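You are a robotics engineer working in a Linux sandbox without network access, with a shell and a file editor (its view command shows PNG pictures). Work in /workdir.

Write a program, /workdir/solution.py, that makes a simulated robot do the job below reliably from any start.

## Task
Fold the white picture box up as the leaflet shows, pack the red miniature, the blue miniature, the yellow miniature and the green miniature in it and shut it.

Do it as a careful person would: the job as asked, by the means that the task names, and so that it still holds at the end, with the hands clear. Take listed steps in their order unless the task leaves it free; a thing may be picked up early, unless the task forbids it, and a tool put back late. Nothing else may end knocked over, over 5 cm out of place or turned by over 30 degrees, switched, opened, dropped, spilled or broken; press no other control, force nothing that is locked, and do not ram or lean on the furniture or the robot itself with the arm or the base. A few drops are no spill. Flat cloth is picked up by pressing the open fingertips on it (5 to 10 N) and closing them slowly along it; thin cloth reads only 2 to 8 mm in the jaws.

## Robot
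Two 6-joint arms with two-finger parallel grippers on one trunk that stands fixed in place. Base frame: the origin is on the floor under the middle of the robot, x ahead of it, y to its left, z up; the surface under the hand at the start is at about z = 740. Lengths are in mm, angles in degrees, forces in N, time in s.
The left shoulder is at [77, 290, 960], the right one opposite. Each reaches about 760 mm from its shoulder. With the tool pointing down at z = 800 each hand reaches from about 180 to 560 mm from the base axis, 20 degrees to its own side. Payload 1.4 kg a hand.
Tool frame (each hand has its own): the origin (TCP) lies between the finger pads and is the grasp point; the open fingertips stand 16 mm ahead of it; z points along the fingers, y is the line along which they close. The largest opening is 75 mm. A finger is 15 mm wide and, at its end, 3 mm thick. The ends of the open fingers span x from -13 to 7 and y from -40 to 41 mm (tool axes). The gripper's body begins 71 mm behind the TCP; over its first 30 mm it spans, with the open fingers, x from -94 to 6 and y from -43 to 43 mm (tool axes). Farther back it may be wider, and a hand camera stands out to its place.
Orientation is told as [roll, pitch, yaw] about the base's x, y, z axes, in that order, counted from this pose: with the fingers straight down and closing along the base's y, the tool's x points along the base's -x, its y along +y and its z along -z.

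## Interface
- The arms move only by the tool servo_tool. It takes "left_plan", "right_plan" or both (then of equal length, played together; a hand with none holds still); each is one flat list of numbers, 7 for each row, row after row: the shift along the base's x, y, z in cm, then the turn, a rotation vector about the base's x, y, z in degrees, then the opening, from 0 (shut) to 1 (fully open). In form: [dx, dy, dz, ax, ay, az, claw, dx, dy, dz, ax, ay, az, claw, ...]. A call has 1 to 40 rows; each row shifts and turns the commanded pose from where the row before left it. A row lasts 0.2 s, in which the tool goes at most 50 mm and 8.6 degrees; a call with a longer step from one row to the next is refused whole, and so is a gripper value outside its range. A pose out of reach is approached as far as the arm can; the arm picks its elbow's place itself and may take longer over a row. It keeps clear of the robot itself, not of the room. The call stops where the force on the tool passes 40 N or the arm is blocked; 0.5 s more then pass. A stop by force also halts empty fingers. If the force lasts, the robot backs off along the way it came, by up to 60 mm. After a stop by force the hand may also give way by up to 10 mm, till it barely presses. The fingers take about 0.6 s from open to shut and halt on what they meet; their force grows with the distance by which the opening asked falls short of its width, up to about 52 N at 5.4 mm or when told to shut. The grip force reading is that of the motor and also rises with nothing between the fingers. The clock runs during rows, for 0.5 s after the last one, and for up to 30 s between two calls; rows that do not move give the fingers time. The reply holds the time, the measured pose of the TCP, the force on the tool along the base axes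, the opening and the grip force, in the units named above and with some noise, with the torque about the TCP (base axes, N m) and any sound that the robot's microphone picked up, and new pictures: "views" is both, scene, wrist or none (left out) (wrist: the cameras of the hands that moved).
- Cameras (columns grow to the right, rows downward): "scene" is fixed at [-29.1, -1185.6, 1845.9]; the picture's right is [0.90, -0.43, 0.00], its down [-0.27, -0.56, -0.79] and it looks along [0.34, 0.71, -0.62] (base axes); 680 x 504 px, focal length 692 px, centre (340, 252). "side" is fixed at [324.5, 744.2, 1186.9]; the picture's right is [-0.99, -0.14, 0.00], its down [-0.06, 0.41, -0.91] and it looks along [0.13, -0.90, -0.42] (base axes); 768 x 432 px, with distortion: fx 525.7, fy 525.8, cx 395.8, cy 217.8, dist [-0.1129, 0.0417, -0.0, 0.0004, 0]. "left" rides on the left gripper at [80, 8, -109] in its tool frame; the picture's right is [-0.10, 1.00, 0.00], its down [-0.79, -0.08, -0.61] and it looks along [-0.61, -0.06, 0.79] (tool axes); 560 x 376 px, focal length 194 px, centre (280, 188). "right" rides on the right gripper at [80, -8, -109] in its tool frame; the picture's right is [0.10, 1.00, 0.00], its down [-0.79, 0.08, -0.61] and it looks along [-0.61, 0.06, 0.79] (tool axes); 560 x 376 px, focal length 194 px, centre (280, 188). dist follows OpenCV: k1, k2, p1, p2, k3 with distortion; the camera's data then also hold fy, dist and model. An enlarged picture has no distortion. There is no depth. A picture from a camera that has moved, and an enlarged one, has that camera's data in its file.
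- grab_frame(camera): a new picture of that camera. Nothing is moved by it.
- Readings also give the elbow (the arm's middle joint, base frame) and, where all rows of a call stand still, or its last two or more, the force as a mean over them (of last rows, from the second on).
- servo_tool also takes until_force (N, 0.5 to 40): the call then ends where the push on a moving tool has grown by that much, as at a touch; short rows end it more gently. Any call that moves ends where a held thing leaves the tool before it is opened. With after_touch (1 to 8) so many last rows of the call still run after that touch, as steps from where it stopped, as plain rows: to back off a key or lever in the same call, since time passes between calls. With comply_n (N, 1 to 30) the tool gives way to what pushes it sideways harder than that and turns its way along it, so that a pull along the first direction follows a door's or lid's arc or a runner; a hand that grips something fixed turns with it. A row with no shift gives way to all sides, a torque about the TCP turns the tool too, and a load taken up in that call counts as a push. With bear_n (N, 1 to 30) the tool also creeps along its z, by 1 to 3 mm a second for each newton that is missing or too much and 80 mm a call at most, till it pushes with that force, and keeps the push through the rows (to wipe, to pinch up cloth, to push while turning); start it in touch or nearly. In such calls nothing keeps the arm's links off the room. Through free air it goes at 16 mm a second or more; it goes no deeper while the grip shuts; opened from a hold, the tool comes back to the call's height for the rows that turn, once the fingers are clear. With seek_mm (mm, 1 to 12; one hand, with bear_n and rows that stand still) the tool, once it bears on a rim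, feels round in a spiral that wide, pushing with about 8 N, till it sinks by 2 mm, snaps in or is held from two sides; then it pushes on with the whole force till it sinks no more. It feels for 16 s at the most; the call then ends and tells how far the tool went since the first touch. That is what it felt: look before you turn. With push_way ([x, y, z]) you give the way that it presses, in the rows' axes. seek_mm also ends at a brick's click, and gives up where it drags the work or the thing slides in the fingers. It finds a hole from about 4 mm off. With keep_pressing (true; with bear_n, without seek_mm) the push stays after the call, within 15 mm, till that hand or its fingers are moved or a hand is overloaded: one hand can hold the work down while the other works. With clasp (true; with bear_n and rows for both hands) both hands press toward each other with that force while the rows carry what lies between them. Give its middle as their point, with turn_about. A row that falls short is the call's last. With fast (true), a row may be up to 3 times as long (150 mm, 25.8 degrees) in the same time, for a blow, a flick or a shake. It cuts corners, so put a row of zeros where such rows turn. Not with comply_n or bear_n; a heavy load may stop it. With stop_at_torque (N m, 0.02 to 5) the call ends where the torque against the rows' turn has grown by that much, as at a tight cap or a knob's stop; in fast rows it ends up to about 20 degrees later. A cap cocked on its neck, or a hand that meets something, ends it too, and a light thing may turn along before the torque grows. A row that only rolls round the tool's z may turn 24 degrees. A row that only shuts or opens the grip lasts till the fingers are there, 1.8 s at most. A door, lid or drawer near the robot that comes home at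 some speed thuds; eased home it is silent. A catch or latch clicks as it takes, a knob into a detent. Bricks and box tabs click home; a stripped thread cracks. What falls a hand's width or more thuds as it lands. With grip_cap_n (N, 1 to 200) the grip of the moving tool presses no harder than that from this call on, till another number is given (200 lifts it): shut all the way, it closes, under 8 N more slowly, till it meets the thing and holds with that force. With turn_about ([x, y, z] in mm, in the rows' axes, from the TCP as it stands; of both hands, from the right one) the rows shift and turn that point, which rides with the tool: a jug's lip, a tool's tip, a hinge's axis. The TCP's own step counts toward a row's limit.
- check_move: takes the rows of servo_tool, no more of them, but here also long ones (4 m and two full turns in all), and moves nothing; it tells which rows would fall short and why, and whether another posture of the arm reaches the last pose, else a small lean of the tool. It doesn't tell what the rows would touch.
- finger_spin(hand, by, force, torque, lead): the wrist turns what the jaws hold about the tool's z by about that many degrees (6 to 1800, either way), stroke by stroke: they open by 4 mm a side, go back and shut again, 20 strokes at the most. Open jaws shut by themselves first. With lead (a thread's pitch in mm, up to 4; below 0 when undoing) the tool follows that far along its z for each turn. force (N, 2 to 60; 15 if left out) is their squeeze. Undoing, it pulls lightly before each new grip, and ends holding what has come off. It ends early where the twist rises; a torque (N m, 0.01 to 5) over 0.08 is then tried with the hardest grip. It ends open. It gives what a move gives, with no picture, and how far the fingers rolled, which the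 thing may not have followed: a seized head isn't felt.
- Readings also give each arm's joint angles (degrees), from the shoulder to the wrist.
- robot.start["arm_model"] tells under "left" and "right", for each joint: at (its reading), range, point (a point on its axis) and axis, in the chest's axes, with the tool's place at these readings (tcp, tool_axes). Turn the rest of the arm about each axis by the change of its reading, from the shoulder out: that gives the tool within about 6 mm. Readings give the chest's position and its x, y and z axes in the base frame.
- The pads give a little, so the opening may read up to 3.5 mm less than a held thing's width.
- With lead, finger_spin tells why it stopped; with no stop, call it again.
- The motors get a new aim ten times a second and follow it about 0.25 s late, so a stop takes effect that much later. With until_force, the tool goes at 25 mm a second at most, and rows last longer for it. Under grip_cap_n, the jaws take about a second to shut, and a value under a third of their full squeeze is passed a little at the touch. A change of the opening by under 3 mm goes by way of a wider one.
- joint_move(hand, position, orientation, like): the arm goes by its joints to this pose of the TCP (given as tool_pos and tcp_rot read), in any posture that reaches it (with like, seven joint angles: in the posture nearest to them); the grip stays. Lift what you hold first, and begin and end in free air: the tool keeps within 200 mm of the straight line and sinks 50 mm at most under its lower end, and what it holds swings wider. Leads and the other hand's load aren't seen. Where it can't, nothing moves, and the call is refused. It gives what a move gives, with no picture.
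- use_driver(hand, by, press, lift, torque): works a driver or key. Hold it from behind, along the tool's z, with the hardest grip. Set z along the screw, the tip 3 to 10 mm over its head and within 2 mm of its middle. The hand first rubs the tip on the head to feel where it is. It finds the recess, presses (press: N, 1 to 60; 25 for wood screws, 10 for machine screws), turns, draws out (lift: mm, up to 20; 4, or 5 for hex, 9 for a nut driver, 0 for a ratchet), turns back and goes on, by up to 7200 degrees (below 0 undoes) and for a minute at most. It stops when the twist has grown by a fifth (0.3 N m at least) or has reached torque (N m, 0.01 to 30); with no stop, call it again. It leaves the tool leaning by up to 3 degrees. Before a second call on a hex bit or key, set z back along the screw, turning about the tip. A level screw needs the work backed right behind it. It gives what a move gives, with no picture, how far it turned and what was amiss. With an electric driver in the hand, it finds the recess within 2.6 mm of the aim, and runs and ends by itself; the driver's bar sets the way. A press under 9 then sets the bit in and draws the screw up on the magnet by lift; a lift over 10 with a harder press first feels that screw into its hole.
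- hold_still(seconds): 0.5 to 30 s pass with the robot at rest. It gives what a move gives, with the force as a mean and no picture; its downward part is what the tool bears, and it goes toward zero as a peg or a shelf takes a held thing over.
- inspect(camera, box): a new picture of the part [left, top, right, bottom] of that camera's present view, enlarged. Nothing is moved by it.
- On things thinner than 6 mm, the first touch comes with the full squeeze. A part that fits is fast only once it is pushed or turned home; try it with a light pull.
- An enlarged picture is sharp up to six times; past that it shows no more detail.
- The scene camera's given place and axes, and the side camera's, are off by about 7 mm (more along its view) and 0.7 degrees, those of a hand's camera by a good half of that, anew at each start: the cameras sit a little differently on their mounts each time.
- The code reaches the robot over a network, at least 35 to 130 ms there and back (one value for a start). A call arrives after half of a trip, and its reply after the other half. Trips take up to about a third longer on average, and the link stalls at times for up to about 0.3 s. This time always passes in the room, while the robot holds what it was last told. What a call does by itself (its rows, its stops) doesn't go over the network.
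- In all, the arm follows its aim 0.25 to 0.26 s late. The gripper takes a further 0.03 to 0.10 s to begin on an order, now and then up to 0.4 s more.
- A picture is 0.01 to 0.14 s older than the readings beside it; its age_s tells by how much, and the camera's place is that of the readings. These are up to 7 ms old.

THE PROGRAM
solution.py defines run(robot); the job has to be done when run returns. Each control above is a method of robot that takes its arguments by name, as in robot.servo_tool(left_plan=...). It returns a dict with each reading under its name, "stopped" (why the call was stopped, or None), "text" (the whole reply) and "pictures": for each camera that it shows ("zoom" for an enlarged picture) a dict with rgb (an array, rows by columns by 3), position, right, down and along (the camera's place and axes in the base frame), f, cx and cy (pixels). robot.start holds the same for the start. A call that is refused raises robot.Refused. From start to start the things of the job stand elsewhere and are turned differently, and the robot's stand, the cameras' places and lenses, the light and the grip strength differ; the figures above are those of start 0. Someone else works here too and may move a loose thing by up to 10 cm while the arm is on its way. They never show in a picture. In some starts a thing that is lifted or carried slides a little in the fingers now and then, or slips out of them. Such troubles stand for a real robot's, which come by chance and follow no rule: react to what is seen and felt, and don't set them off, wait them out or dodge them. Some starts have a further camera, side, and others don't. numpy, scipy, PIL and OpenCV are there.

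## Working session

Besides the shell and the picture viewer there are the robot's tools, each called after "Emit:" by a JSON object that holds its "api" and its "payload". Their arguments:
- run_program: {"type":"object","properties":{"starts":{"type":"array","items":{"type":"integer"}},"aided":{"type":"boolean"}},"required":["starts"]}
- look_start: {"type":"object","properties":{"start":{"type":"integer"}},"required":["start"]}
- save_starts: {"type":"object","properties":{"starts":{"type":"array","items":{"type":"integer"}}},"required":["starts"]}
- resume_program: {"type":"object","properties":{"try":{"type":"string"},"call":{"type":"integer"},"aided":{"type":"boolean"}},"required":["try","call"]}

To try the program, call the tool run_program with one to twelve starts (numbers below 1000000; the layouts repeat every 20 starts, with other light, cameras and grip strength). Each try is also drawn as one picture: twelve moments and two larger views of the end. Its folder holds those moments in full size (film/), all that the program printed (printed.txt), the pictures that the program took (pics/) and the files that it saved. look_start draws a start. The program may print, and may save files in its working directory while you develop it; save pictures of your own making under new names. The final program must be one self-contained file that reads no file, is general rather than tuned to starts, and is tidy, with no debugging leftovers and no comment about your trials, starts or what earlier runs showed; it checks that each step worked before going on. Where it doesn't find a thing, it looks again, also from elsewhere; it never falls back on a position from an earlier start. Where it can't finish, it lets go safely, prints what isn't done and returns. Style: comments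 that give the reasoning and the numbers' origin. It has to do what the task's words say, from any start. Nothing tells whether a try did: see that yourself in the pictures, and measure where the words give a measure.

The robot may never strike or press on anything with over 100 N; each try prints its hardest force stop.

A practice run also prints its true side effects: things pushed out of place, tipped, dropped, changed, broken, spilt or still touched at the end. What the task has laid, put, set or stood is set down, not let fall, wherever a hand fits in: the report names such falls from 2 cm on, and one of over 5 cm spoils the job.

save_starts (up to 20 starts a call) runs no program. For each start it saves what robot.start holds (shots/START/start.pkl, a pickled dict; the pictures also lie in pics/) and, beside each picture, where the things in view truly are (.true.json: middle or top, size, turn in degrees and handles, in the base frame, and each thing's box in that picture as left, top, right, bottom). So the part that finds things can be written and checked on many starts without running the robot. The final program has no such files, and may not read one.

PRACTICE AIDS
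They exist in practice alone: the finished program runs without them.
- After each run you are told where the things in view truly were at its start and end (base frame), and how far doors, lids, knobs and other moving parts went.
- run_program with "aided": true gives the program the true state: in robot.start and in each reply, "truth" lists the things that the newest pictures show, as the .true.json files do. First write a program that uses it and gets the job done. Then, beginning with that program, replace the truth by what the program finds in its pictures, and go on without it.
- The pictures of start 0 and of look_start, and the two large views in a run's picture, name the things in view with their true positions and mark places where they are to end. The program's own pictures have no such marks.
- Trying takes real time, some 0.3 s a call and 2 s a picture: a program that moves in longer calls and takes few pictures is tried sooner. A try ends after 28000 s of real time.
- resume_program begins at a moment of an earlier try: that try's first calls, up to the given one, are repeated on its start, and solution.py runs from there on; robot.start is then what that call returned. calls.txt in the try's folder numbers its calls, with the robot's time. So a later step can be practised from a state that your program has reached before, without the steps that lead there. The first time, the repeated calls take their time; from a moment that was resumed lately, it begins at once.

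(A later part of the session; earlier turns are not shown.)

View /tmp/a.png

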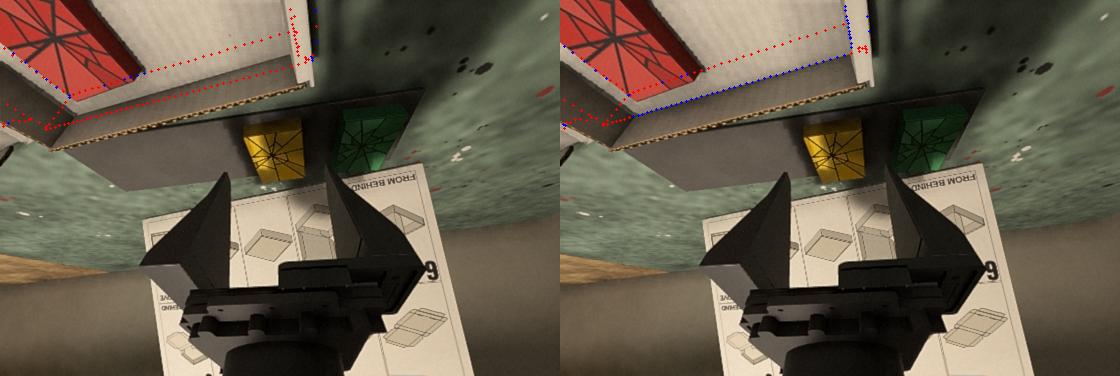

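```bash
cd /workdir && wc -l src/*.py && cat mk && cat src/job.py
```

```text
  300 src/arm.py
  181 src/box.py
  119 src/dev.py
   60 src/dev_old.py
   56 src/e_ear.py
   55 src/e_fold.py
   95 src/e_ratchet.py
  182 src/eye.py
   80 src/find.py
  712 src/job.py
   69 src/lib0.py
    3 src/x.py
 1912 total
#!/bin/bash
# ./mk START [RUN CKPT [steps...]]   builds the dev solution (optionally resuming) and dry-runs it
cd /workdir; S=$1; R=None; T='[]'
if [ -n "$2" ]; then D=$(ls -d runs/$2*_start$S | tail -1); R="'/workdir/$D/ck_$3.pkl'"; C=$3; shift 3; T=$(python3 -c "import sys;print(sys.argv[1:])" "$@"); [ "$T" = '[]' ] && T="STEPS[STEPS.index('$C'):]"
python3 -c "import pickle;print('resume try','$(basename $D)','call',pickle.load(open($R,'rb'))['n'])"; fi
(cat src/arm.py src/box.py src/eye.py src/find.py src/job.py src/dev.py; [ -f src/x.py ] && cat src/x.py; echo "RESUME=$R; TODO=$T") > solution.py
python3 dry.py $((S%20)) 2>&1 | tail -4; grep -v ' push (' /tmp/dry/log.txt | grep -v "^==" | tail -12 | cut -c1-170


CLEAR = 75.0
HEEL = vec(6, 0, 16)
REACH = {'side': 39.0, 'wing': 30.5, 'flap': 32.6, 'inner': 36.4}


class Trouble(Exception):
    pass


def sin(degrees):
    return np.sin(np.radians(degrees))


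def cos(degrees):
    return np.cos(np.radians(degrees))


def sprung(angle):
    return max(0.0, 0.6 * (angle - 15))


class Pinch:
    def __init__(self, job, arm, name, along, lean):
        self.job, self.arm, self.name = job, arm, name
        i = BLANK.names.index(name)
        self.axis = BLANK.axis[i]
        self.out = np.cross(UP, self.axis)
        self.reach = REACH[name.rstrip('+-')]
        self.hinge = BLANK.pivot[i] + np.abs(self.axis) * along + UP * CARD / 2
        own = arm.own
        self.upright = turn(-own * lean, 0, 0) @ turn(0, 0, -own * 90) @ DOWN if self.out[0] else turn(0, -lean, 0) @ DOWN
        self.corner = -6 * np.sign(np.round(self.upright[2, 0], 3))
        self.inward = -np.sign(self.upright[:, 1] @ self.out)

    def R(self, roll):
        return self.job.heading() @ turn(self.axis * roll) @ self.upright

    def anchor(self, opening):
        return vec(self.corner, self.inward * opening / 2, 16)

    def spot(self, inset, height=0.0):
        return self.job.place(*(self.hinge - self.out * inset + UP * height))

    def force(self, down):
        return vec(down / 4 * max(0, 1 - self.roll / 30) * (self.out[0] < 0), 0, -down)

    def aim(self, inset, opening, roll):
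        self.inset, self.opening, self.wide, self.roll = inset, opening, opening, roll
        return self

    def straddle(self, angle):
        return self.aim(-1.5, self.reach * cos(angle) + 4.5, -0.5)

    def target(self, height):
        return self.spot(self.inset, height), self.R(self.roll), self.anchor(self.opening)

    def land(self, down, both=False):
        self.arm.settle().to(*self.target(10), step=8).to(*self.target(0), step=3)
        self.foot = self.anchor(0 if both else self.opening)
        self.arm.to(point=self.foot, push=self.force(down))

    def ease(self):
        excess = np.linalg.norm(self.arm.force()) - 31
        if excess > 0:
            self.arm.to(point=self.foot, push=self.arm.push * (1 - excess / np.linalg.norm(self.arm.push)))

    def bite(self, force, lift=0.0):
        arm = self.arm
        if not arm.wait(1, claw=arm.opening() - 5.5).go():
            return False
        for k in range(9):
            self.job.trace(arm)
            if arm.grip() > force:
                break
            if k > 2 and lift:
                self.opening = arm.opening()
                self.tilt(self.roll + lift, 1)
            if not arm.wait(1, claw=min(arm.claw - 1.05, arm.opening() - 2.2)).go():
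                return False
        self.opening = arm.opening()
        return arm.grip() > 5

    def tilt(self, roll, step):
        self.roll = roll
        self.arm.to(R=self.R(roll), point=self.anchor(self.opening), push=self.arm.push, step=step)

    def twist(self, roll, down):
        self.roll = roll
        order = self.arm.claw - (1.05 if self.arm.grip() < 11 else 0)
        self.arm.to(*self.target(0), self.force(down), order, 2)

    def leave(self):
        self.arm.to(point=self.anchor(self.opening), push=-UP * 4, claw=self.wide + 4, step=3)
        self.arm.to(self.spot(5, 6), self.R(3), self.anchor(self.wide + 4), step=7)
        self.job.rise(self.arm)


class Job:
    def __init__(self, robot):
        self.robot, self.rig = robot, Rig(robot)
        self.left, self.right = self.rig.left, self.rig.right
        self.eye = Tracker(self.rig)
        self.box = self.eye.box

    def heading(self):
        return turn(0, 0, self.box[3])

    def place(self, *point):
        return self.box[:3] + self.heading() @ vec(*point)

    def angle(self, name):
        return self.eye.angles[BLANK.names.index(name)]

    def on(self, name, point, **angles):
        bent = [angles.get(n, a) for n, a in zip(BLANK.names, self.eye.angles)]
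        R, t = BLANK.frames(self.box, bent)
        i = BLANK.names.index(name)
        return t[i] + R[i] @ vec(*point)

    def look(self, *arms, widest=7):
        shots = [self.eye.take(a, self.robot.grab_frame(camera=a.name)['pictures'][a.name]) for a in arms]
        self.eye.loosen(3, 1.5)
        self.looked(shots, 0)
        self.looked(shots, self.eye.fit(shots, widest))
        return [view for view, _, _ in shots]

    def rise(self, arm, height=CLEAR):
        p, R = arm.goal()
        tip = p + R @ SHUT_TIP
        if tip[2] < TABLE + height - 3:
            arm.to(vec(*tip[:2], TABLE + height), step=20)

    def route(self, arm, place, R, point=SHUT_TIP, claw=None):
        claw = arm.claw if claw is None else claw
        card = np.vstack([dots @ R.T + t for dots, R, t in zip(BLANK.dots, *self.eye.frames())])
        route = Route(arm, self.right if arm is self.left else self.left, np.c_[card, np.zeros(len(card))], max(claw, arm.claw))
        path = route.find(arm.posture(place, R, point))
        self.routed(route, path)
        for q in path:
            arm.swing(q, arm.claw if len(path) > 1 and q is path[0] else claw)
        return arm

    def travel(self, arm, *target, **options):
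        return self.route(arm, *target, **options).go()

    def gather(self, targets):
        for arm in sorted(targets, key=lambda arm: arm.own * (arm.at() - targets[arm][0])[1]):
            self.travel(arm, *targets[arm])

    def park(self, arm):
        self.travel(arm, vec(330, arm.own * 330, TABLE + 170), DOWN, claw=SPAN)

    def calibrate(self):
        pictures = {self.left: [], self.right: []}
        views = ((40, 150, 150, -20, 0, -20), (90, 130, 110, -10, -20, -75), (60, 130, 100, -35, 0, 30))
        for k, (ahead, aside, height, roll, pitch, yaw) in enumerate(views):
            for arm, own in ((self.left, 1), (self.right, -1)):
                place = vec(max(self.box[0] + ahead, 340), np.clip(self.box[1] - 60, -60, 60) + own * aside, TABLE + height)
                arm.swing(arm.posture(place, turn(roll * own, pitch, 0) @ turn(0, 0, yaw * own) @ DOWN), SPAN)
            self.rig.go()
            for arm, view in zip(pictures, self.look(self.left, self.right, widest=14 if k == 0 else 7)):
                pictures[arm].append(view)
        for arm in pictures:
            self.eye.see_fingers(arm, pictures[arm])

    def stance(self, arm, lean, yaw):
        return self.heading() @ turn(-arm.own * lean, 0, 0) @ turn(0, 0, -arm.own * yaw) @ DOWN

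    def press(self, spots, force, lean=15, opening=SPAN, square=True):
        undo = np.eye(3) if square else self.heading().T
        self.gather({arm: (self.place(*spot, 16), undo @ self.stance(arm, lean, 90), HEEL, opening)
                     for arm, spot in spots.items()})
        for arm, spot in spots.items():
            arm.settle().to(self.place(*spot, CARD), point=HEEL, step=3).to(point=HEEL, push=-UP * force)
        self.rig.go()

    def lift(self, arm):
        arm.to(step=3)
        self.rise(arm)

    def drag(self, goal):
        spots = {}
        for arm, y in ((self.left, 86), (self.right, -142)):
            spots[arm] = (-82 if self.place(-82, y, 0)[0] > 240 else 82, y)
        self.press(spots, 13, lean=18, opening=0, square=False)
        start = {arm: self.place(*spot, CARD) for arm, spot in spots.items()}
        ways = {arm: (goal[:3] + (*spot, CARD) - start[arm]) * 1.1 for arm, spot in spots.items()}
        extra = {arm: ways[arm] / max(4, np.linalg.norm(ways[arm])) * 6.5 for arm in spots}
        legs = int(max(np.linalg.norm(way) for way in ways.values()) / 60) + 1
        for share in [*(np.arange(1, legs + 1) / legs), 1, 1]:
            for arm in spots:
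                arm.to(start[arm] + ways[arm] * share, point=HEEL, push=extra[arm] - UP * 13, step=10)
            self.rig.go()
            for arm in spots:
                extra[arm] = np.clip(extra[arm] + arm.lack(HEEL) * (1, 1, 0), -12, 12)
        for arm in spots:
            arm.to(point=HEEL, push=-UP * 13)
            self.lift(arm)
            arm.wait(1, claw=SPAN)
        self.rig.go()
        self.box[:] = goal
        self.eye.loosen(8, 3)
        self.look(self.left, self.right, widest=14)

    def handle(self, height, tipped=0, unfolded=0):
        angle = self.angle('side+') - unfolded
        tip = turn(0, -tipped, 0)
        point = vec(-91.5, 0, CARD / 2) + tip @ vec(183 + height * cos(angle), 65 + height * 0.6, height * sin(angle))
        return self.place(*point), self.heading() @ tip @ turn(0, 90 - angle, 0) @ turn(-33, 0, 0) @ turn(0, 0, -90) @ DOWN

    def take_handle(self):
        self.travel(self.left, *self.handle(55), claw=36)
        self.look(self.left)
        self.left.settle().to(*self.handle(14), step=8).wait(1, claw=0).go()

    def leave_handle(self):
        self.left.to(*self.handle(14), step=8).wait(1, claw=30)
        self.rise(self.left)
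        self.left.wait(1, claw=SPAN).go()
        self.eye.loosen(5, 2)

    def carry(self, goal):
        self.park(self.right)
        self.take_handle()
        self.left.to(*self.handle(14, 3), step=8)
        self.box[:] = goal
        self.left.to(*self.handle(14, 3), step=12)
        self.leave_handle()
        self.look(self.left, widest=10)

    def prise(self):
        self.travel(self.left, *self.handle(55), claw=36)
        self.press({self.right: (-103, -62)}, 20, lean=23, opening=0)
        self.take_handle()
        way = [(tipped, tipped * 0.3) for tipped in range(5, 61, 5)]
        for tipped, unfolded in way:
            self.left.to(*self.handle(14, tipped, unfolded), push=turn(0, -tipped, 0) @ UP * min(2, tipped / 10))
            if tipped in (20, 45): self.rig.go(); self.note('side- side+')
        self.rig.go()
        self.rig.reply = self.robot.hold_still(seconds=10)
        self.note('side- side+'); self.shot('side')
        for tipped, unfolded in way[-2:3:-1]:
            self.left.to(*self.handle(14, tipped, unfolded))
        self.lift(self.right.wait(len(self.left.rows)))
        self.rig.go()
        self.left.to(*self.handle(14, 10), step=8)
        self.leave_handle()
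        self.eye.expect(12, **{'side-': 33})

    def room(self, y):
        R, t = BLANK.frames(vec(0, y, 0, 0), self.eye.angles)
        rim = BLANK.rim(R, t, vec(0, 0, 1000))[0]
        level = np.abs(rim[:, 1:2] - self.board[:, 1]) < 10
        return (self.board[:, 0] - rim[:, :1])[level].min(initial=1000)

    def slide(self, x, y, margin):
        goal = vec(min(x, self.room(y) - margin - 3), y, self.box[2], 0)
        for _ in range(6):
            if (np.abs(goal - self.box) < (9, 25, 9, 4)).all():
                return
            self.carry(goal) if self.angle('side+') > 65 else self.drag(goal)
        raise Trouble('the blank does not slide into place')

    def lever(self, *hands):
        angle = self.angle(hands[0].name)
        catcher = hands[-1] if angle < 7 else None
        for hand in hands:
            hand.aim(13, hand.reach + 17, -3) if hand is catcher else hand.straddle(angle)
        self.gather({hand.arm: (*hand.target(hand.reach * sin(angle) + 22), hand.opening) for hand in hands})
        self.look(*[hand.arm for hand in hands])
        for hand in hands:
            hand.land(23, both=hand is catcher)
        good = self.rig.go()
        for hand in hands:
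            self.trace(hand.arm, 1)
            hand.ease()
        good = good and self.rig.go()
        if good and catcher:
            good = catcher.bite(8.5)
            catcher.tilt(3, 1.1)
            self.rig.go()
        for hand in hands:
            if good and hand is catcher:
                hand.arm.wait(1, claw=hand.opening + 7).go()
                hand.straddle(7)
                hand.arm.to(step=3).to(*hand.target(14), claw=hand.opening, step=8, gradually=True).go()
                hand.land(23)
                self.rig.go()
                hand.ease()
                self.rig.go()
            good = good and hand.bite(12.5, 0.4)
        for roll in (5, 10, 16, 24, 32, 41, 50) if good else ():
            for hand in hands:
                hand.twist(roll, np.interp(roll + angle, (20, 50), (23, 10)))
            self.rig.go()
            if max(hand.arm.grip() for hand in hands) < 1:
                break
            if roll in (10, 50):
                self.probe(hands[0])
        else:
            self.rig.reply = self.robot.hold_still(seconds=5)
        for hand in hands:
            hand.leave()
        self.rig.go()
        self.eye.expect(12, **{hands[0].name: sprung(max(angle, 7) + hands[0].roll)})

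    def overfold(self, hand):
        start, arm = self.angle(hand.name), hand.arm
        hand.aim(12, 12 + hand.reach * cos(start) + 8, 0)
        self.travel(arm, *hand.target(hand.reach * sin(start) + 15), hand.opening)
        self.look(arm)
        hand.land(12)
        arm.wait(1, claw=hand.opening - 8).go()
        for hand.roll, share in ((8, 0.7), (15, 0.5), (22, 0.35), (29, 0.2), (35, 0), (44, 0), (51, 0)):
            hand.opening = max(CARD, hand.wide * share)
            hand.inset = min(hand.inset, max(CARD, hand.opening / 3))
            arm.to(*hand.target(0), hand.force(10), hand.wide * share, 3, True).go()
        self.rig.reply = self.robot.hold_still(seconds=15)
        self.note(hand.name)
        arm.to(hand.spot(CARD), hand.R(20), hand.anchor(CARD), -UP * 4, step=4).go()
        arm.to(hand.spot(10, 2), hand.R(5), hand.anchor(30), claw=30, step=5)
        self.rise(arm)
        self.rig.go()
        self.eye.expect(8, **{hand.name: 80})

    def crease(self, name, middle, apart, leans, y):
        for _ in range(10):
            angle = self.angle(name)
            if angle > 74:
                return
            self.slide(338, y, 12) if name.endswith('+') else self.slide(362, y, 2)
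            if angle < 16 and name == 'side-':
                self.prise()
            elif angle < 16:
                self.lever(Pinch(self, self.left, name, middle + apart, leans[0]),
                           Pinch(self, self.right, name, middle - apart, leans[1]))
< truncated lines 360-404 >
...ars(self):
        self.slide(362, 0, 2)
        for arm, holder, y, pair in ((self.left, self.right, -150, 'ear'), (self.right, self.left, 140, 'heel')):
            self.park(arm)
            self.press({holder: (0, y)}, 20)
            for name in (pair + '+', pair + '-'):
                self.tuck(arm, name)
            self.lift(holder)
            self.rise(arm)
            self.rig.go()

    def wall_grip(self, arm, name, y, height, lean, angle=None):
        side, angle = 1 if name.endswith('+') else -1, angle or self.angle(name)
        return (self.on(name, (side * (91.5 + height), y - arm.own * (14 - height) * sin(lean), CARD / 2), **{name: angle}),
                self.heading() @ turn(0, side * (90 - angle), 0) @ self.heading().T @ self.stance(arm, lean, 90))

    def roll_front(self):
        arm, holder = self.left, self.right
        def pose(front, top, inner, tilt, opening=0):
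            return (self.on('inner', (-15, np.interp(front, (20, 70), (168, 161)), -1), front=front, top=top, inner=inner),
                    self.heading() @ turn(-tilt, 0, 0) @ DOWN, vec(0, -opening / 2, 16))
        def grip(height, angle=None):
            return self.wall_grip(holder, 'side-', -50, height, 25, angle)
        back = self.heading() @ vec(0, 35, 0)
        place, R, point = pose(4, 0, 0, 55)
        self.gather({arm: (place + back + UP * 25, R, point, 0), holder: (*grip(55), SHUT_TIP, 36)})
        self.look(arm, holder)
        place = pose(4, 0, 0, 55)[0]
        holder.settle().to(*grip(14), step=8).wait(1, claw=0)
        arm.settle().to(place + back, step=8).go()
        holder.to(grip(14)[0] + UP * 25, turn(0, 4, 0) @ grip(14)[1], step=8).go()
        arm.to(place, step=8).go()
        holder.to(*grip(14), step=8).to(push=vec(2, 2, -22)).go()
        self.eye.expect(3, front=6)
        self.look(holder)
        root = vec(0, 0, 30)
        held, origin = holder.at(root), self.box[:3].copy()
        way = [(front, 0, 0, 55) for front in (15, 30, 45, 60, 75, 90)]
        way += [(90, top, 0, 55 - top) for top in (15, 30, 45, 60)]
        way += [(90, 68, 0, -10, opening) for opening in (0, 16, 32)]
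        extra = np.zeros(3)
        for stage in way:
            place, R, point = pose(*stage)
            bent = sum(stage[:3])
            push = self.heading() @ vec(0, -sin(bent), cos(bent)) * np.interp(bent, (90, 120, 160), (2, 6, 8))
            arm.to(place, R, point, push + extra, -2 * point[1], 6, True).go()
            if bent == 75:
                holder.to(R=grip(14, 95)[1], point=root, push=holder.push, step=4).go()
            extra = np.clip(extra + 0.7 * arm.lack(point), -8, 8)
            self.box[:2] = (origin + holder.at(root) - held)[:2]
            if bent in (90, 150, 158): self.note('front top inner ear+ ear- side+ side-')
        place, R, point = pose(90, 90, 20, -2, 30)
        arm.to(place, R, point, -UP * 15, 30, 4, True).wait(15).go()
        self.note('front top inner ear+ ear- side+ side-')
        holder.to(step=4).wait(1, claw=24)
        arm.wait(15).go()
        self.rise(holder)
        self.rig.go()
        self.note('front top inner ear+ ear- side+ side-')
        for opening, height, down in ((27, 24, 12), (24, 22, 11), (21, 20, 10), (18, 18, 9), (15, 17, 8), (12, 16, 8), (9, 16, 8)):
            arm.to(self.place(-15, 98, height), self.heading() @ DOWN, vec(0, opening / 2, 16), -UP * down, opening, 3, True).wait(1).go()
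        self.note('front top inner ear+ ear- side+ side-')
        arm.wait(4, claw=6).go()
        for rock in (6, 12, -6, -12, 0):
            arm.to(self.place(-15, 93.5, 14), self.heading() @ turn(rock, 0, 0) @ DOWN, push=-UP * 12, step=3).wait(4).go()
        self.note('front top inner ear+ ear- side+ side-')
        arm.to(step=3).wait(3, claw=70)
        self.rise(arm)
        self.rig.go()
        self.eye.expect(2, front=90, top=80, inner=100, **{'side+': 89, 'side-': 89, 'ear+': 90, 'ear-': 90})
        self.eye.loosen(5, 2)
        self.look(arm, holder)

    def seat(self):
        arm = self.left
        R = self.stance(arm, 0, 90)
        self.travel(arm, self.place(0, 91, 58), R, claw=0)
        self.look(arm)
        arm.settle().to(self.place(0, 91, 44), step=4).to(push=-UP * 28).wait(10).go()
        self.note('front top inner side+')
        self.lift(arm)
        self.rig.go()
        self.eye.expect(1, front=90, top=90, inner=90)

    def front_grip(self, height=16, tipped=0):
        tip = turn(-tipped, 0, 0)
        return self.place(*(vec(0, 98, 0) + tip @ vec(0, -5, height))), self.heading() @ tip @ DOWN

    def take_front(self):
        self.travel(self.left, *self.front_grip(60), claw=36)
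        self.look(self.left)
        self.left.settle().to(*self.front_grip(), step=8).wait(1, claw=6).go()

    def shift(self, x, y, yaw, lifted=8):
        self.left.to(*self.front_grip(16 + lifted, -1), step=8)
        self.box[[0, 1, 3]] = x, y, yaw
        self.left.to(*self.front_grip(16 + lifted, -1), step=8).to(*self.front_grip(), step=4).to(push=-UP * 14).go()
        self.eye.loosen(4, 2)

    def raise_lid(self):
        arm = self.right
        def pose(bent):
            back = min(bent, 90)
            return (self.on('lid', (0, np.interp(bent, (30, 70), (-332, -295)), -2), back=back, lid=bent - back),
                    self.heading() @ turn(np.interp(bent, (55, 120), (55, 35)), 0, 0) @ DOWN)
        self.take_front()
        self.shift(360, 20, 0)
        place, R = pose(1.5)
        back = self.heading() @ vec(0, -45, 0)
        self.travel(arm, place + back + UP * 20, R, claw=0)
        self.look(arm, self.left)
        arm.settle().to(place + back, step=8)
        self.left.to(*self.front_grip(16, 9), step=3).go()
        self.shot('side', (0, -150, 20), 160)
        arm.to(place, step=8).go()
        self.left.to(*self.front_grip(), step=3).to(push=-UP * 14).go()
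        self.note('back lid flap top', arm)
        for bent in range(10, 126, 5):
            arm.to(*pose(bent), step=20)
        self.rig.go()
        self.rig.reply = self.robot.hold_still(seconds=10)
        self.note('back lid flap top', arm); self.shot('side', (0, -50, 80), 160)
        for bent in range(115, 40, -10):
            arm.to(*pose(bent), step=20)
        self.rig.go()
        self.eye.expect(8, back=45, lid=15)
        self.look_at_lid()

    def edge_grip(self, name, point, out, lean, **angles):
        bent = [angles.get(n, a) for n, a in zip(BLANK.names, self.eye.angles)]
        R, t = BLANK.frames(self.box, bent)
        i = BLANK.names.index(name)
        z, x = vec(-out * sin(lean), cos(lean), 0), vec(-out * cos(lean), -sin(lean), 0)
        return t[i] + R[i] @ vec(*point, CARD / 2), R[i] @ np.c_[x, np.cross(z, x), z]

    def stand_back(self):
        self.travel(self.right, vec(380, -380, TABLE + 190), turn(25, -15, 0) @ DOWN)

    def fold_wing(self, name):
        arm, side = self.right, 1 if name.endswith('+') else -1
        def pose(angle, off=0):
            return self.edge_grip(name, (side * (110 + off * sin(10)), -285 - off * cos(10)), side, 10, **{name: angle})
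        start = self.angle(name)
        self.travel(arm, *pose(start, 50), claw=50)
        self.look(arm)
        arm.settle().to(*pose(start), step=10).wait(1, claw=0).go()
        self.note('back lid flap ' + name, arm)
        for angle in np.arange(start + 10, 150, 7):
            arm.to(*pose(angle))
        arm.to(*pose(152)).go()
        self.rig.reply = self.robot.hold_still(seconds=15)
        self.note('back lid flap ' + name, arm)
        for angle in range(145, 84, -10):
            arm.to(*pose(angle))
        arm.wait(1, claw=22).to(*pose(85, 55), step=15).go()
        self.eye.expect(8, **{name: 85})
        self.look_at_lid()

    def look_at_lid(self):
        self.eye.expect(8, back=self.angle('back'), lid=self.angle('lid'))
        self.stand_back()
        self.look(self.right, self.left)

    def fold_wings(self):
        self.shift(345, 65, -20)
        self.look(self.left, self.right)
        for name in ('wing-', 'wing+'):
            self.fold_wing(name)

    def fold_flap(self):
        arm = self.right
        def pose(angle, lowered=0, off=0):
            return self.edge_grip('flap', (-off * sin(35), -329 - off * cos(35)), 1, -35, flap=angle,
                                  back=self.angle('back') - lowered)
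        self.shift(335, 20, 20)
        self.look(arm, self.left)
        self.travel(arm, *pose(0, 0, 55), claw=50)
        self.look(arm)
        arm.settle().to(*pose(0), step=10).wait(1, claw=0).go()
        low = max(0, self.angle('back') + self.angle('lid') - 36)
        for angle in range(8, 113, 8):
            arm.to(*pose(angle, min(low, angle / 2)))
        self.rig.go()
        self.rig.reply = self.robot.hold_still(seconds=10)
        self.note('back lid flap', arm)
        for angle in range(104, 63, -8):
            arm.to(*pose(angle, low * np.interp(angle, (64, 104), (0.5, 1))))
        arm.wait(1, claw=30).to(*pose(64, low / 2, 60), step=15).go()
        self.eye.expect(8, flap=65, back=self.angle('back') - low / 2)
        self.look_at_lid()

    def leave_front(self):
        self.left.to(step=3).wait(1, claw=36)
        self.rise(self.left)
        self.rig.go()

    def survey(self):
        self.minis = {}
        for aside in (0, 110, -110):
            R = turn(0, -20, 0) @ DOWN
            self.gather({arm: (vec(430, aside + arm.own * 130, TABLE + 210), R, SHUT_TIP, SPAN) for arm in (self.left, self.right)})
            views = self.look(self.left, self.right)
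            for colour in COLOURS:
                found = [(np.linalg.norm(pose[:3] - view.eye), pose) for view in views
                         for pose in [self.find_mini(view, colour)] if pose is not None]
                if found:
                    self.minis[colour] = min(found, key=lambda entry: entry[0])[1]
            if len(self.minis) == len(COLOURS):
                return
        raise Trouble('a miniature is not to be seen')

    def find_mini(self, view, colour):
        return find_mini(view, colour)

    def mini_grip(self, pose, tilt, height=0):
        heading = turn(0, 0, pose[3])
        return pose[:3] + heading @ vec(-5 - 0.3 * height, 0, 2 + 6 * sin(tilt) + height), heading @ turn(0, -tilt, 0) @ DOWN

    def reach_for(self, pose):
        for tilt in range(6, 43, 3):
            for arm in sorted((self.left, self.right), key=lambda arm: -arm.own * pose[1]):
                try:
                    if min(arm.chain.room(arm.posture(*self.mini_grip(pose, tilt, h))) for h in (0, 55)) > 3:
                        return arm, tilt
                except Unreachable:
                    pass
        raise Trouble('a miniature is out of reach')

    def stow(self, colour, slot):
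        arm, tilt = self.reach_for(self.minis[colour])
        self.park(self.right if arm is self.left else self.left)
        self.travel(arm, *self.mini_grip(self.minis[colour], tilt, 50), claw=SPAN)
        pose = self.find_mini(self.look(arm)[0], colour)
        arm.settle().to(*self.mini_grip(pose, tilt, 20), step=10).to(*self.mini_grip(pose, tilt), step=5).wait(1, claw=44).go()
        self.note('', arm)
        arm.to(*self.mini_grip(pose, tilt, 55), step=10).go()
        self.note('', arm)
        def over(height):
            place, R = self.mini_grip(vec(*self.place(*slot, CARD), self.box[3]), tilt)
            return place + UP * height, R
        self.travel(arm, *over(62))
        self.look(arm)
        arm.settle().to(*over(15), step=8).to(*over(0), step=3).to(push=-UP * 3).go()
        self.note('', arm)
        arm.wait(2, claw=58).to(*over(70), step=10).go()
        self.stowed(colour, self.look(arm)[0])

    def pack(self):
        self.survey()
        middle = np.mean(list(self.minis.values()), 0)
        self.park(self.right)
        self.take_front()
        self.shift(max(360, middle[0] - 172), np.clip(middle[1] - 15, -100, 120), 0)
        self.leave_front()
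        self.look(self.left)
        for colour, slot in zip(COLOURS, ((39, -32), (-39, -32), (39, 32), (-39, 32))):
            self.stow(colour, slot)

    def bring(self):
        self.park(self.right)
        self.take_front()
        self.shift(360, 20, 0, 2)
        self.leave_front()
        self.look(self.left, self.right)

    def shut(self):
        arm, horn = self.right, self.left
        def pose(bent):
            back = min(bent, 90)
            return (self.on('lid', (0, np.interp(bent, (55, 110), (-305, -235)), -2), back=back, lid=bent - back),
                    self.heading() @ turn(np.interp(bent, (55, 165), (55, 28)), 0, 0) @ DOWN)
        corner = vec(0, 6, 16)
        def guide(tilt, height=0):
            return self.place(0, 93.5, 42 + height), self.heading() @ turn(-tilt, 0, 0) @ DOWN, corner
        def press(bent, force):
            arm.to(*pose(bent), push=self.heading() @ vec(0, sin(bent), cos(bent)) * force, step=5).go()
            self.note('back lid flap wing+ wing-', arm)
        start = self.angle('back') + self.angle('lid')
        self.travel(horn, *guide(55, 15), claw=8)
        self.travel(arm, self.on('lid', (0, -305, -30)), pose(start)[1], claw=0)
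        self.look(horn, arm)
        horn.settle().to(*guide(55), step=3).to(point=corner, push=-UP * 8).go()
        for bent in np.arange(start - 10, 135, 6):
            arm.to(*pose(bent), step=15)
        for bent in (140, 148, 155, 160, 164):
            press(bent, 2.5)
        self.shot('side', (0, 60, 50), 90)
        for tilt, force in ((45, 10), (35, 13), (25, 16), (15, 18)):
            horn.to(*guide(tilt), -UP * force, step=3).go()
            self.note('back lid flap')
        self.shot('side', (0, 60, 50), 90); self.shot('left')
        for bent, force in ((168, 4), (171, 6), (174, 8), (175, 10)):
            press(bent, force)
        self.shot('side', (0, 60, 50), 90)
        horn.to(point=corner, step=3).to(*guide(25, 12), step=3).to(*guide(35, 70), step=15).go()
        press(180, 20)
        self.rig.reply = self.robot.hold_still(seconds=20)
        self.note('back lid flap wing+ wing-', arm); self.shot('side', (0, 60, 50), 90)
        arm.to(step=3)
        self.rise(arm, 130)
        self.rig.go()
        self.eye.expect(4.5, back=87, lid=91)
        self.eye.expect(2, flap=88)
        self.look(arm, horn)
        self.rig.reply = self.robot.hold_still(seconds=20)
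        self.note('back lid flap wing+ wing-', arm); self.shot('side', (0, 60, 50), 90)

    def looked(self, shots, quality):
        pass

    def stowed(self, colour, view):
        pass

    def routed(self, route, path):
        pass

    def note(self, name, arm=None):
        pass

    def shot(self, *a):
        pass

    def probe(self, hand):
        pass

    def trace(self, arm, force=0):
        pass


STEPS = ['calibrate', 'fold_far_side', 'fold_near_side', 'fold_ears', 'roll_front', 'seat', 'raise_lid', 'fold_wings', 'fold_flap', 'leave_front', 'pack', 'bring', 'shut']
```

```bash
cd /workdir && cat src/arm.py
```

```text
import copy

import numpy as np
import cv2
from scipy.spatial.transform import Rotation

DOWN = np.diag([-1.0, 1.0, -1.0])
JOINTS = [0, 1, 3, 4, 5, 6]
FRICTION = np.array([0.26, 0.68, 0.48, 0.47, 0.41, 0.35])
SAG = np.array([0.04, -0.40, 0.20, -0.08, -0.06, 0.09])
BACKLASH = np.array([0.15, 0.06, 0.04, 0.06, 0.05, 0.03])
STIFFNESS = np.array([80.0, 80.0, 80.0, 10.0, 10.0, 10.0])
FINGER_BALLS = [(0, 2, 10, 6), (-8, 4, -10, 12), (-13, 10, -42, 19), (-50, 8, -50, 19), (-13, 10, -78, 20),
                (-75, 10, -78, 20)]
HAND_BALLS = [(-45, 0, -85, 34), (-45, 0, -115, 34), (0, 0, -125, 12), (25, 0, -125, 12), (50, 0, -125, 12),
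              (85, 0, -118, 22)]
SPAN = 75.0
UP = np.array([0.0, 0.0, 1.0])
SHUT_TIP = np.array([0.0, 0.0, 16.0])


def vec(*v):
    return np.array(v, float)


def turn(*degrees):
    return cv2.Rodrigues(np.radians(np.array(degrees, float).ravel()))[0]


def turn_of(R):
    return np.degrees(cv2.Rodrigues(R)[0].ravel())


def gap(a, b):
    return (np.linalg.norm(a[:, None, :3] - b[:, :3], axis=2) - a[:, 3:] - b[:, 3]).min()


class Unreachable(Exception):
    pass


class Chain:
    def __init__(self, model, chest):
        self.at = np.array(model['at'])[JOINTS]
        self.points = np.array(model['point'])[JOINTS] + chest
        axes = np.array(model['axis'])[JOINTS]
        self.axes = axes / np.linalg.norm(axes, axis=1)[:, None]
        self.limits = np.array(model['range'])[JOINTS]
        self.tcp = np.array(model['tcp']) + chest
        self.tool = Rotation.from_matrix(np.array(model['tool_axes']).T).as_matrix()
        self.wrist = self.tool.T @ (self.points[4] - self.tcp)

    def frames(self, q):
        R, t = np.eye(3), np.zeros(3)
        axes, points = np.empty((6, 3)), np.empty((6, 3))
        for i in range(6):
            axes[i], points[i] = R @ self.axes[i], R @ self.points[i] + t
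            R = R @ turn(self.axes[i] * (q[i] - self.at[i]))
            t = points[i] - R @ self.points[i]
        return R @ self.tcp + t, R @ self.tool, axes, points

    def pose(self, q):
        return self.frames(q)[:2]

    def solve(self, p, R, q):
        q = np.array(q, float)
        for _ in range(40):
            now, Rnow, axes, points = self.frames(q)
            miss = np.r_[p - now, np.radians(turn_of(R @ Rnow.T)) * 200]
            if np.abs(miss).max() < 0.02:
                return q
            J = np.vstack([np.cross(axes, now - points).T, axes.T * 200])
            step = np.degrees(np.linalg.solve(J.T @ J + 25 * np.eye(6), J.T @ miss))
            q += step * min(1.0, 25 / np.abs(step).max())
        raise Unreachable('no posture for %s' % np.round(p))

    def inverse(self, p, R):
        wrist = p + R @ self.wrist
        away = wrist - self.points[0]
        home = self.tcp + self.tool @ self.wrist - self.points[0]
        bearing = np.degrees(np.arctan2(away[1], away[0]) - np.arctan2(home[1], home[0]))
        q = vec(self.at[0] + bearing * np.sign(self.axes[0][2]), 30, 70, 60, 90, 0)
        _, R0, axes, _ = self.frames(q)
        q[5] = np.clip(turn_of(R @ R0.T) @ axes[5], -118, 118)
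        q = self.solve(p, R, q)
        q[5] = (q[5] + 180) % 360 - 180
        if self.room(q) < 2:
            raise Unreachable('joints %s' % np.round(q))
        return q

    def balls(self, q, opening):
        p, R, _, joints = self.frames(q)
        hand = [(x, side * (opening / 2 + y), z, r) for side in (1, -1) for x, y, z, r in FINGER_BALLS] + HAND_BALLS
        hand = np.array(hand, float)
        hand[:, :3] = hand[:, :3] @ R.T + p
        arm = [[*joints[4], 47], [*joints[3], 55]]
        arm += [[*(joints[3] + (joints[2] - joints[3]) * s), 38] for s in np.linspace(0.2, 1, 6)]
        return np.vstack([hand, arm])

    def room(self, q):
        return min((q - self.limits[:, 0]).min(), (self.limits[:, 1] - q).min())


class Arm:
    def __init__(self, rig, name):
        self.rig, self.name, self.own = rig, name, 1 if name == 'left' else -1
        self.chain = Chain(rig.reply['arm_model'][name], np.array(rig.reply['chest position']))
        self.claw = min(SPAN, rig.reply[name + '_opening'])
        self.error = lambda q: np.zeros(6)
        self.slip = np.zeros(6)
        self.resync()

    def reading(self):
        r = self.rig.reply
        R = Rotation.from_euler('xyz', r[self.name + '_tcp_rot'], degrees=True).as_matrix() @ DOWN
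        return np.array(r[self.name + '_tool_pos']), R

    def joints(self):
        return self.chain.solve(*self.reading(), np.array(self.rig.reply[self.name + '_joint angles'])[JOINTS])

    def true(self, q):
        return q + self.error(q) - BACKLASH * self.slip

    def pose(self):
        return self.chain.pose(self.true(self.joints()))

    def goal(self):
        return self.chain.pose(self.true(self.q))

    def resync(self):
        self.command = self.reading()
        self.q = self.joints()
        self.push = np.zeros(3)
        self.rows = []

    def at(self, point=SHUT_TIP):
        p, R = self.pose()
        return p + R @ point

    def opening(self):
        return self.rig.reply[self.name + '_opening']

    def settle(self):
        p, R = self.chain.pose(self.joints())
        wanted, Rwanted = self.chain.pose(self.q)
        self.command = self.command[0] + p - wanted, self.command[1] @ Rwanted.T @ R
        return self

    def lack(self, point):
        p, R, axes, points = self.chain.frames(self.joints())
        wanted, Rwanted = self.chain.pose(self.q)
        J = np.cross(axes, p + R @ point - points).T
        give = J / STIFFNESS @ J.T / 1000 + np.eye(3)
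        return np.linalg.solve(give, wanted + Rwanted @ point - p - R @ point)

    def grip(self):
        return self.rig.reply[self.name + '_grasp_force']

    def force(self):
        return np.array(self.rig.reply[self.name + '_force'])

    def add(self, p, R, point, push, claw):
        before = self.true(self.q)
        wanted = self.chain.solve(p, R, before)
        self.slip = np.clip(self.slip + (wanted - before) / 0.12, -1, 1)
        q = self.q + wanted - before
        q += wanted - self.true(q)
        _, _, axes, points = self.chain.frames(q)
        torque = np.cross(axes, p + R @ point - points) @ push / 1000
        aim = q + SAG + FRICTION * self.slip + np.degrees(torque / STIFFNESS)
        if self.chain.room(aim) < 0.5:
            raise Unreachable('%s joints %s' % (self.name, np.round(aim)))
        cp, cR = self.chain.pose(aim)
        shift, swing = cp - self.command[0], turn_of(cR @ self.command[1].T)
        n = int(max(np.linalg.norm(shift) / 48, np.linalg.norm(swing) / 8.4)) + 1
        self.rows += [[*(shift / 10 / n), *(swing / n), np.clip(claw / SPAN, 0, 1)]] * n
        self.command, self.q, self.push, self.claw = (cp, cR), q, push, claw
        self.rig.planned(self, q, aim)

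    def to(self, place=None, R=None, point=SHUT_TIP, push=(0, 0, 0), claw=None, step=30.0, gradually=False):
        p0, R0 = self.goal()
        start = p0 + R0 @ point
        place = start if place is None else np.asarray(place, float)
        R = R0 if R is None else R
        swing = turn_of(R @ R0.T)
        push0, push = self.push, np.asarray(push, float)
        claw0, claw = self.claw, self.claw if claw is None else claw
        n = int(max(np.linalg.norm(place - start) / step, np.linalg.norm(swing) / min(7.0, step),
                    np.linalg.norm(push - push0) / 4)) + 1
        for s in np.arange(1, n + 1) / n:
            Rs = turn(swing * s) @ R0
            self.add(start + (place - start) * s - Rs @ point, Rs, point, push0 + (push - push0) * s,
                     claw0 + (claw - claw0) * s if gradually else claw)
        return self

    def posture(self, place, R, point=SHUT_TIP):
        p = np.asarray(place, float) - R @ point
        return self.chain.inverse(p, R)

    def swing(self, q1, claw):
        q0 = self.true(self.q)
        reach = np.linalg.norm(self.chain.pose(q1)[0] - self.goal()[0])
        n = int(max(np.abs(q1 - q0).max() / 5.0, reach / 35)) + 1
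        for s in np.arange(1, n + 1) / n:
            self.add(*self.chain.pose(q0 + (q1 - q0) * s), SHUT_TIP, np.zeros(3), claw)
        return self

    def wait(self, rows, claw=None):
        self.claw = self.claw if claw is None else claw
        self.rows += [[0, 0, 0, 0, 0, 0, np.clip(self.claw / SPAN, 0, 1)]] * rows
        return self

    def go(self, **options):
        return self.rig.go(**options)


class Rig:
    def __init__(self, robot):
        self.robot, self.reply = robot, robot.start
        self.left, self.right = Arm(self, 'left'), Arm(self, 'right')

    def go(self, **options):
        arms = [a for a in (self.left, self.right) if a.rows]
        n = max([len(a.rows) for a in arms], default=0)
        for a in arms:
            a.wait(n - len(a.rows))
        whole = True
        for first in range(0, n, 40):
            plans = {a.name + '_plan': [float(v) for row in a.rows[first:first + 40] for v in row] for a in arms}
            self.reply = self.robot.servo_tool(**plans, **options)
            self.note(arms)
            if self.reply['stopped']:
                for a in arms:
                    a.resync()
                return False
            whole = whole and 'out of reach' not in self.reply['text']
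        for a in arms:
            a.rows = []
        return whole

    def note(self, arms):
        pass

    def planned(self, arm, q, aim):
        pass


MARGINS = vec(25, 50, 40, 170, -640)
SWEEP = vec(6, 6, 5, 3.5, 3, 1.8)


class Route:
    def __init__(self, arm, other, things, opening):
        self.arm, self.things, self.opening = arm, things, opening
        self.other = other.chain.balls(other.true(other.q), other.claw)

    def clearance(self, q):
        balls = self.arm.chain.balls(q, self.opening)
        x, bottom = balls[:, 0], balls[:, 2] - balls[:, 3]
        return vec(gap(balls[:20], self.things), gap(balls, self.other), bottom.min() - TABLE,
                   (x - balls[:, 3] + np.maximum(0, bottom - 880) * 2)[:20].min(), -(x + balls[:, 3]).max())

    def slack(self, path, ends, enough):
        worst = 0.0
        for a, b in zip(path, path[1:]):
            n = int(np.linalg.norm((b - a) * SWEEP) / 18) + 1
            for q in np.linspace(a, b, n + 1)[1:]:
                needs = [clear - 4 + 0.1 * np.linalg.norm((q - end) * SWEEP) for end, clear in ends]
                worst = min(worst, (self.clearance(q) - np.min([MARGINS, *needs], 0)).min())
                if worst < enough:
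                    return worst
        return worst

    def find(self, goal):
        chain, start = self.arm.chain, self.arm.true(self.arm.q)
        ends = [(q, self.clearance(q)) for q in (start, goal)]
        chance = np.random.default_rng(0)
        def stray(q, size):
            return np.clip(q + chance.normal(size=6) * size / SWEEP, chain.limits[:, 0] + 6, chain.limits[:, 1] - 6)
        def backed(q, by):
            p, R = chain.pose(q)
            try:
                return stray(chain.solve(p - R[:, 2] * by / 2 + (0, 0, by / 2), R, q), 0)
            except Unreachable:
                return q
        paths = [[start, goal]]
        for by in (25, 50, 90):
            first, last = backed(start, by), backed(goal, by)
            paths += [[start, first, goal], [start, last, goal], [start, first, last, goal]]
            paths += [[start, first, stray((first + last) / 2, size), last, goal] for size in np.linspace(30, 140, 60)]
        paths.sort(key=lambda path: np.linalg.norm(np.diff(path, axis=0) * SWEEP, axis=1).sum())
        best, most = None, -np.inf
        for path in paths:
            slack = self.slack(path, ends, most)
            if slack > most:
                best, most = path, slack
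            if most >= 0:
                break
        self.most = most
        return best[1:]
```

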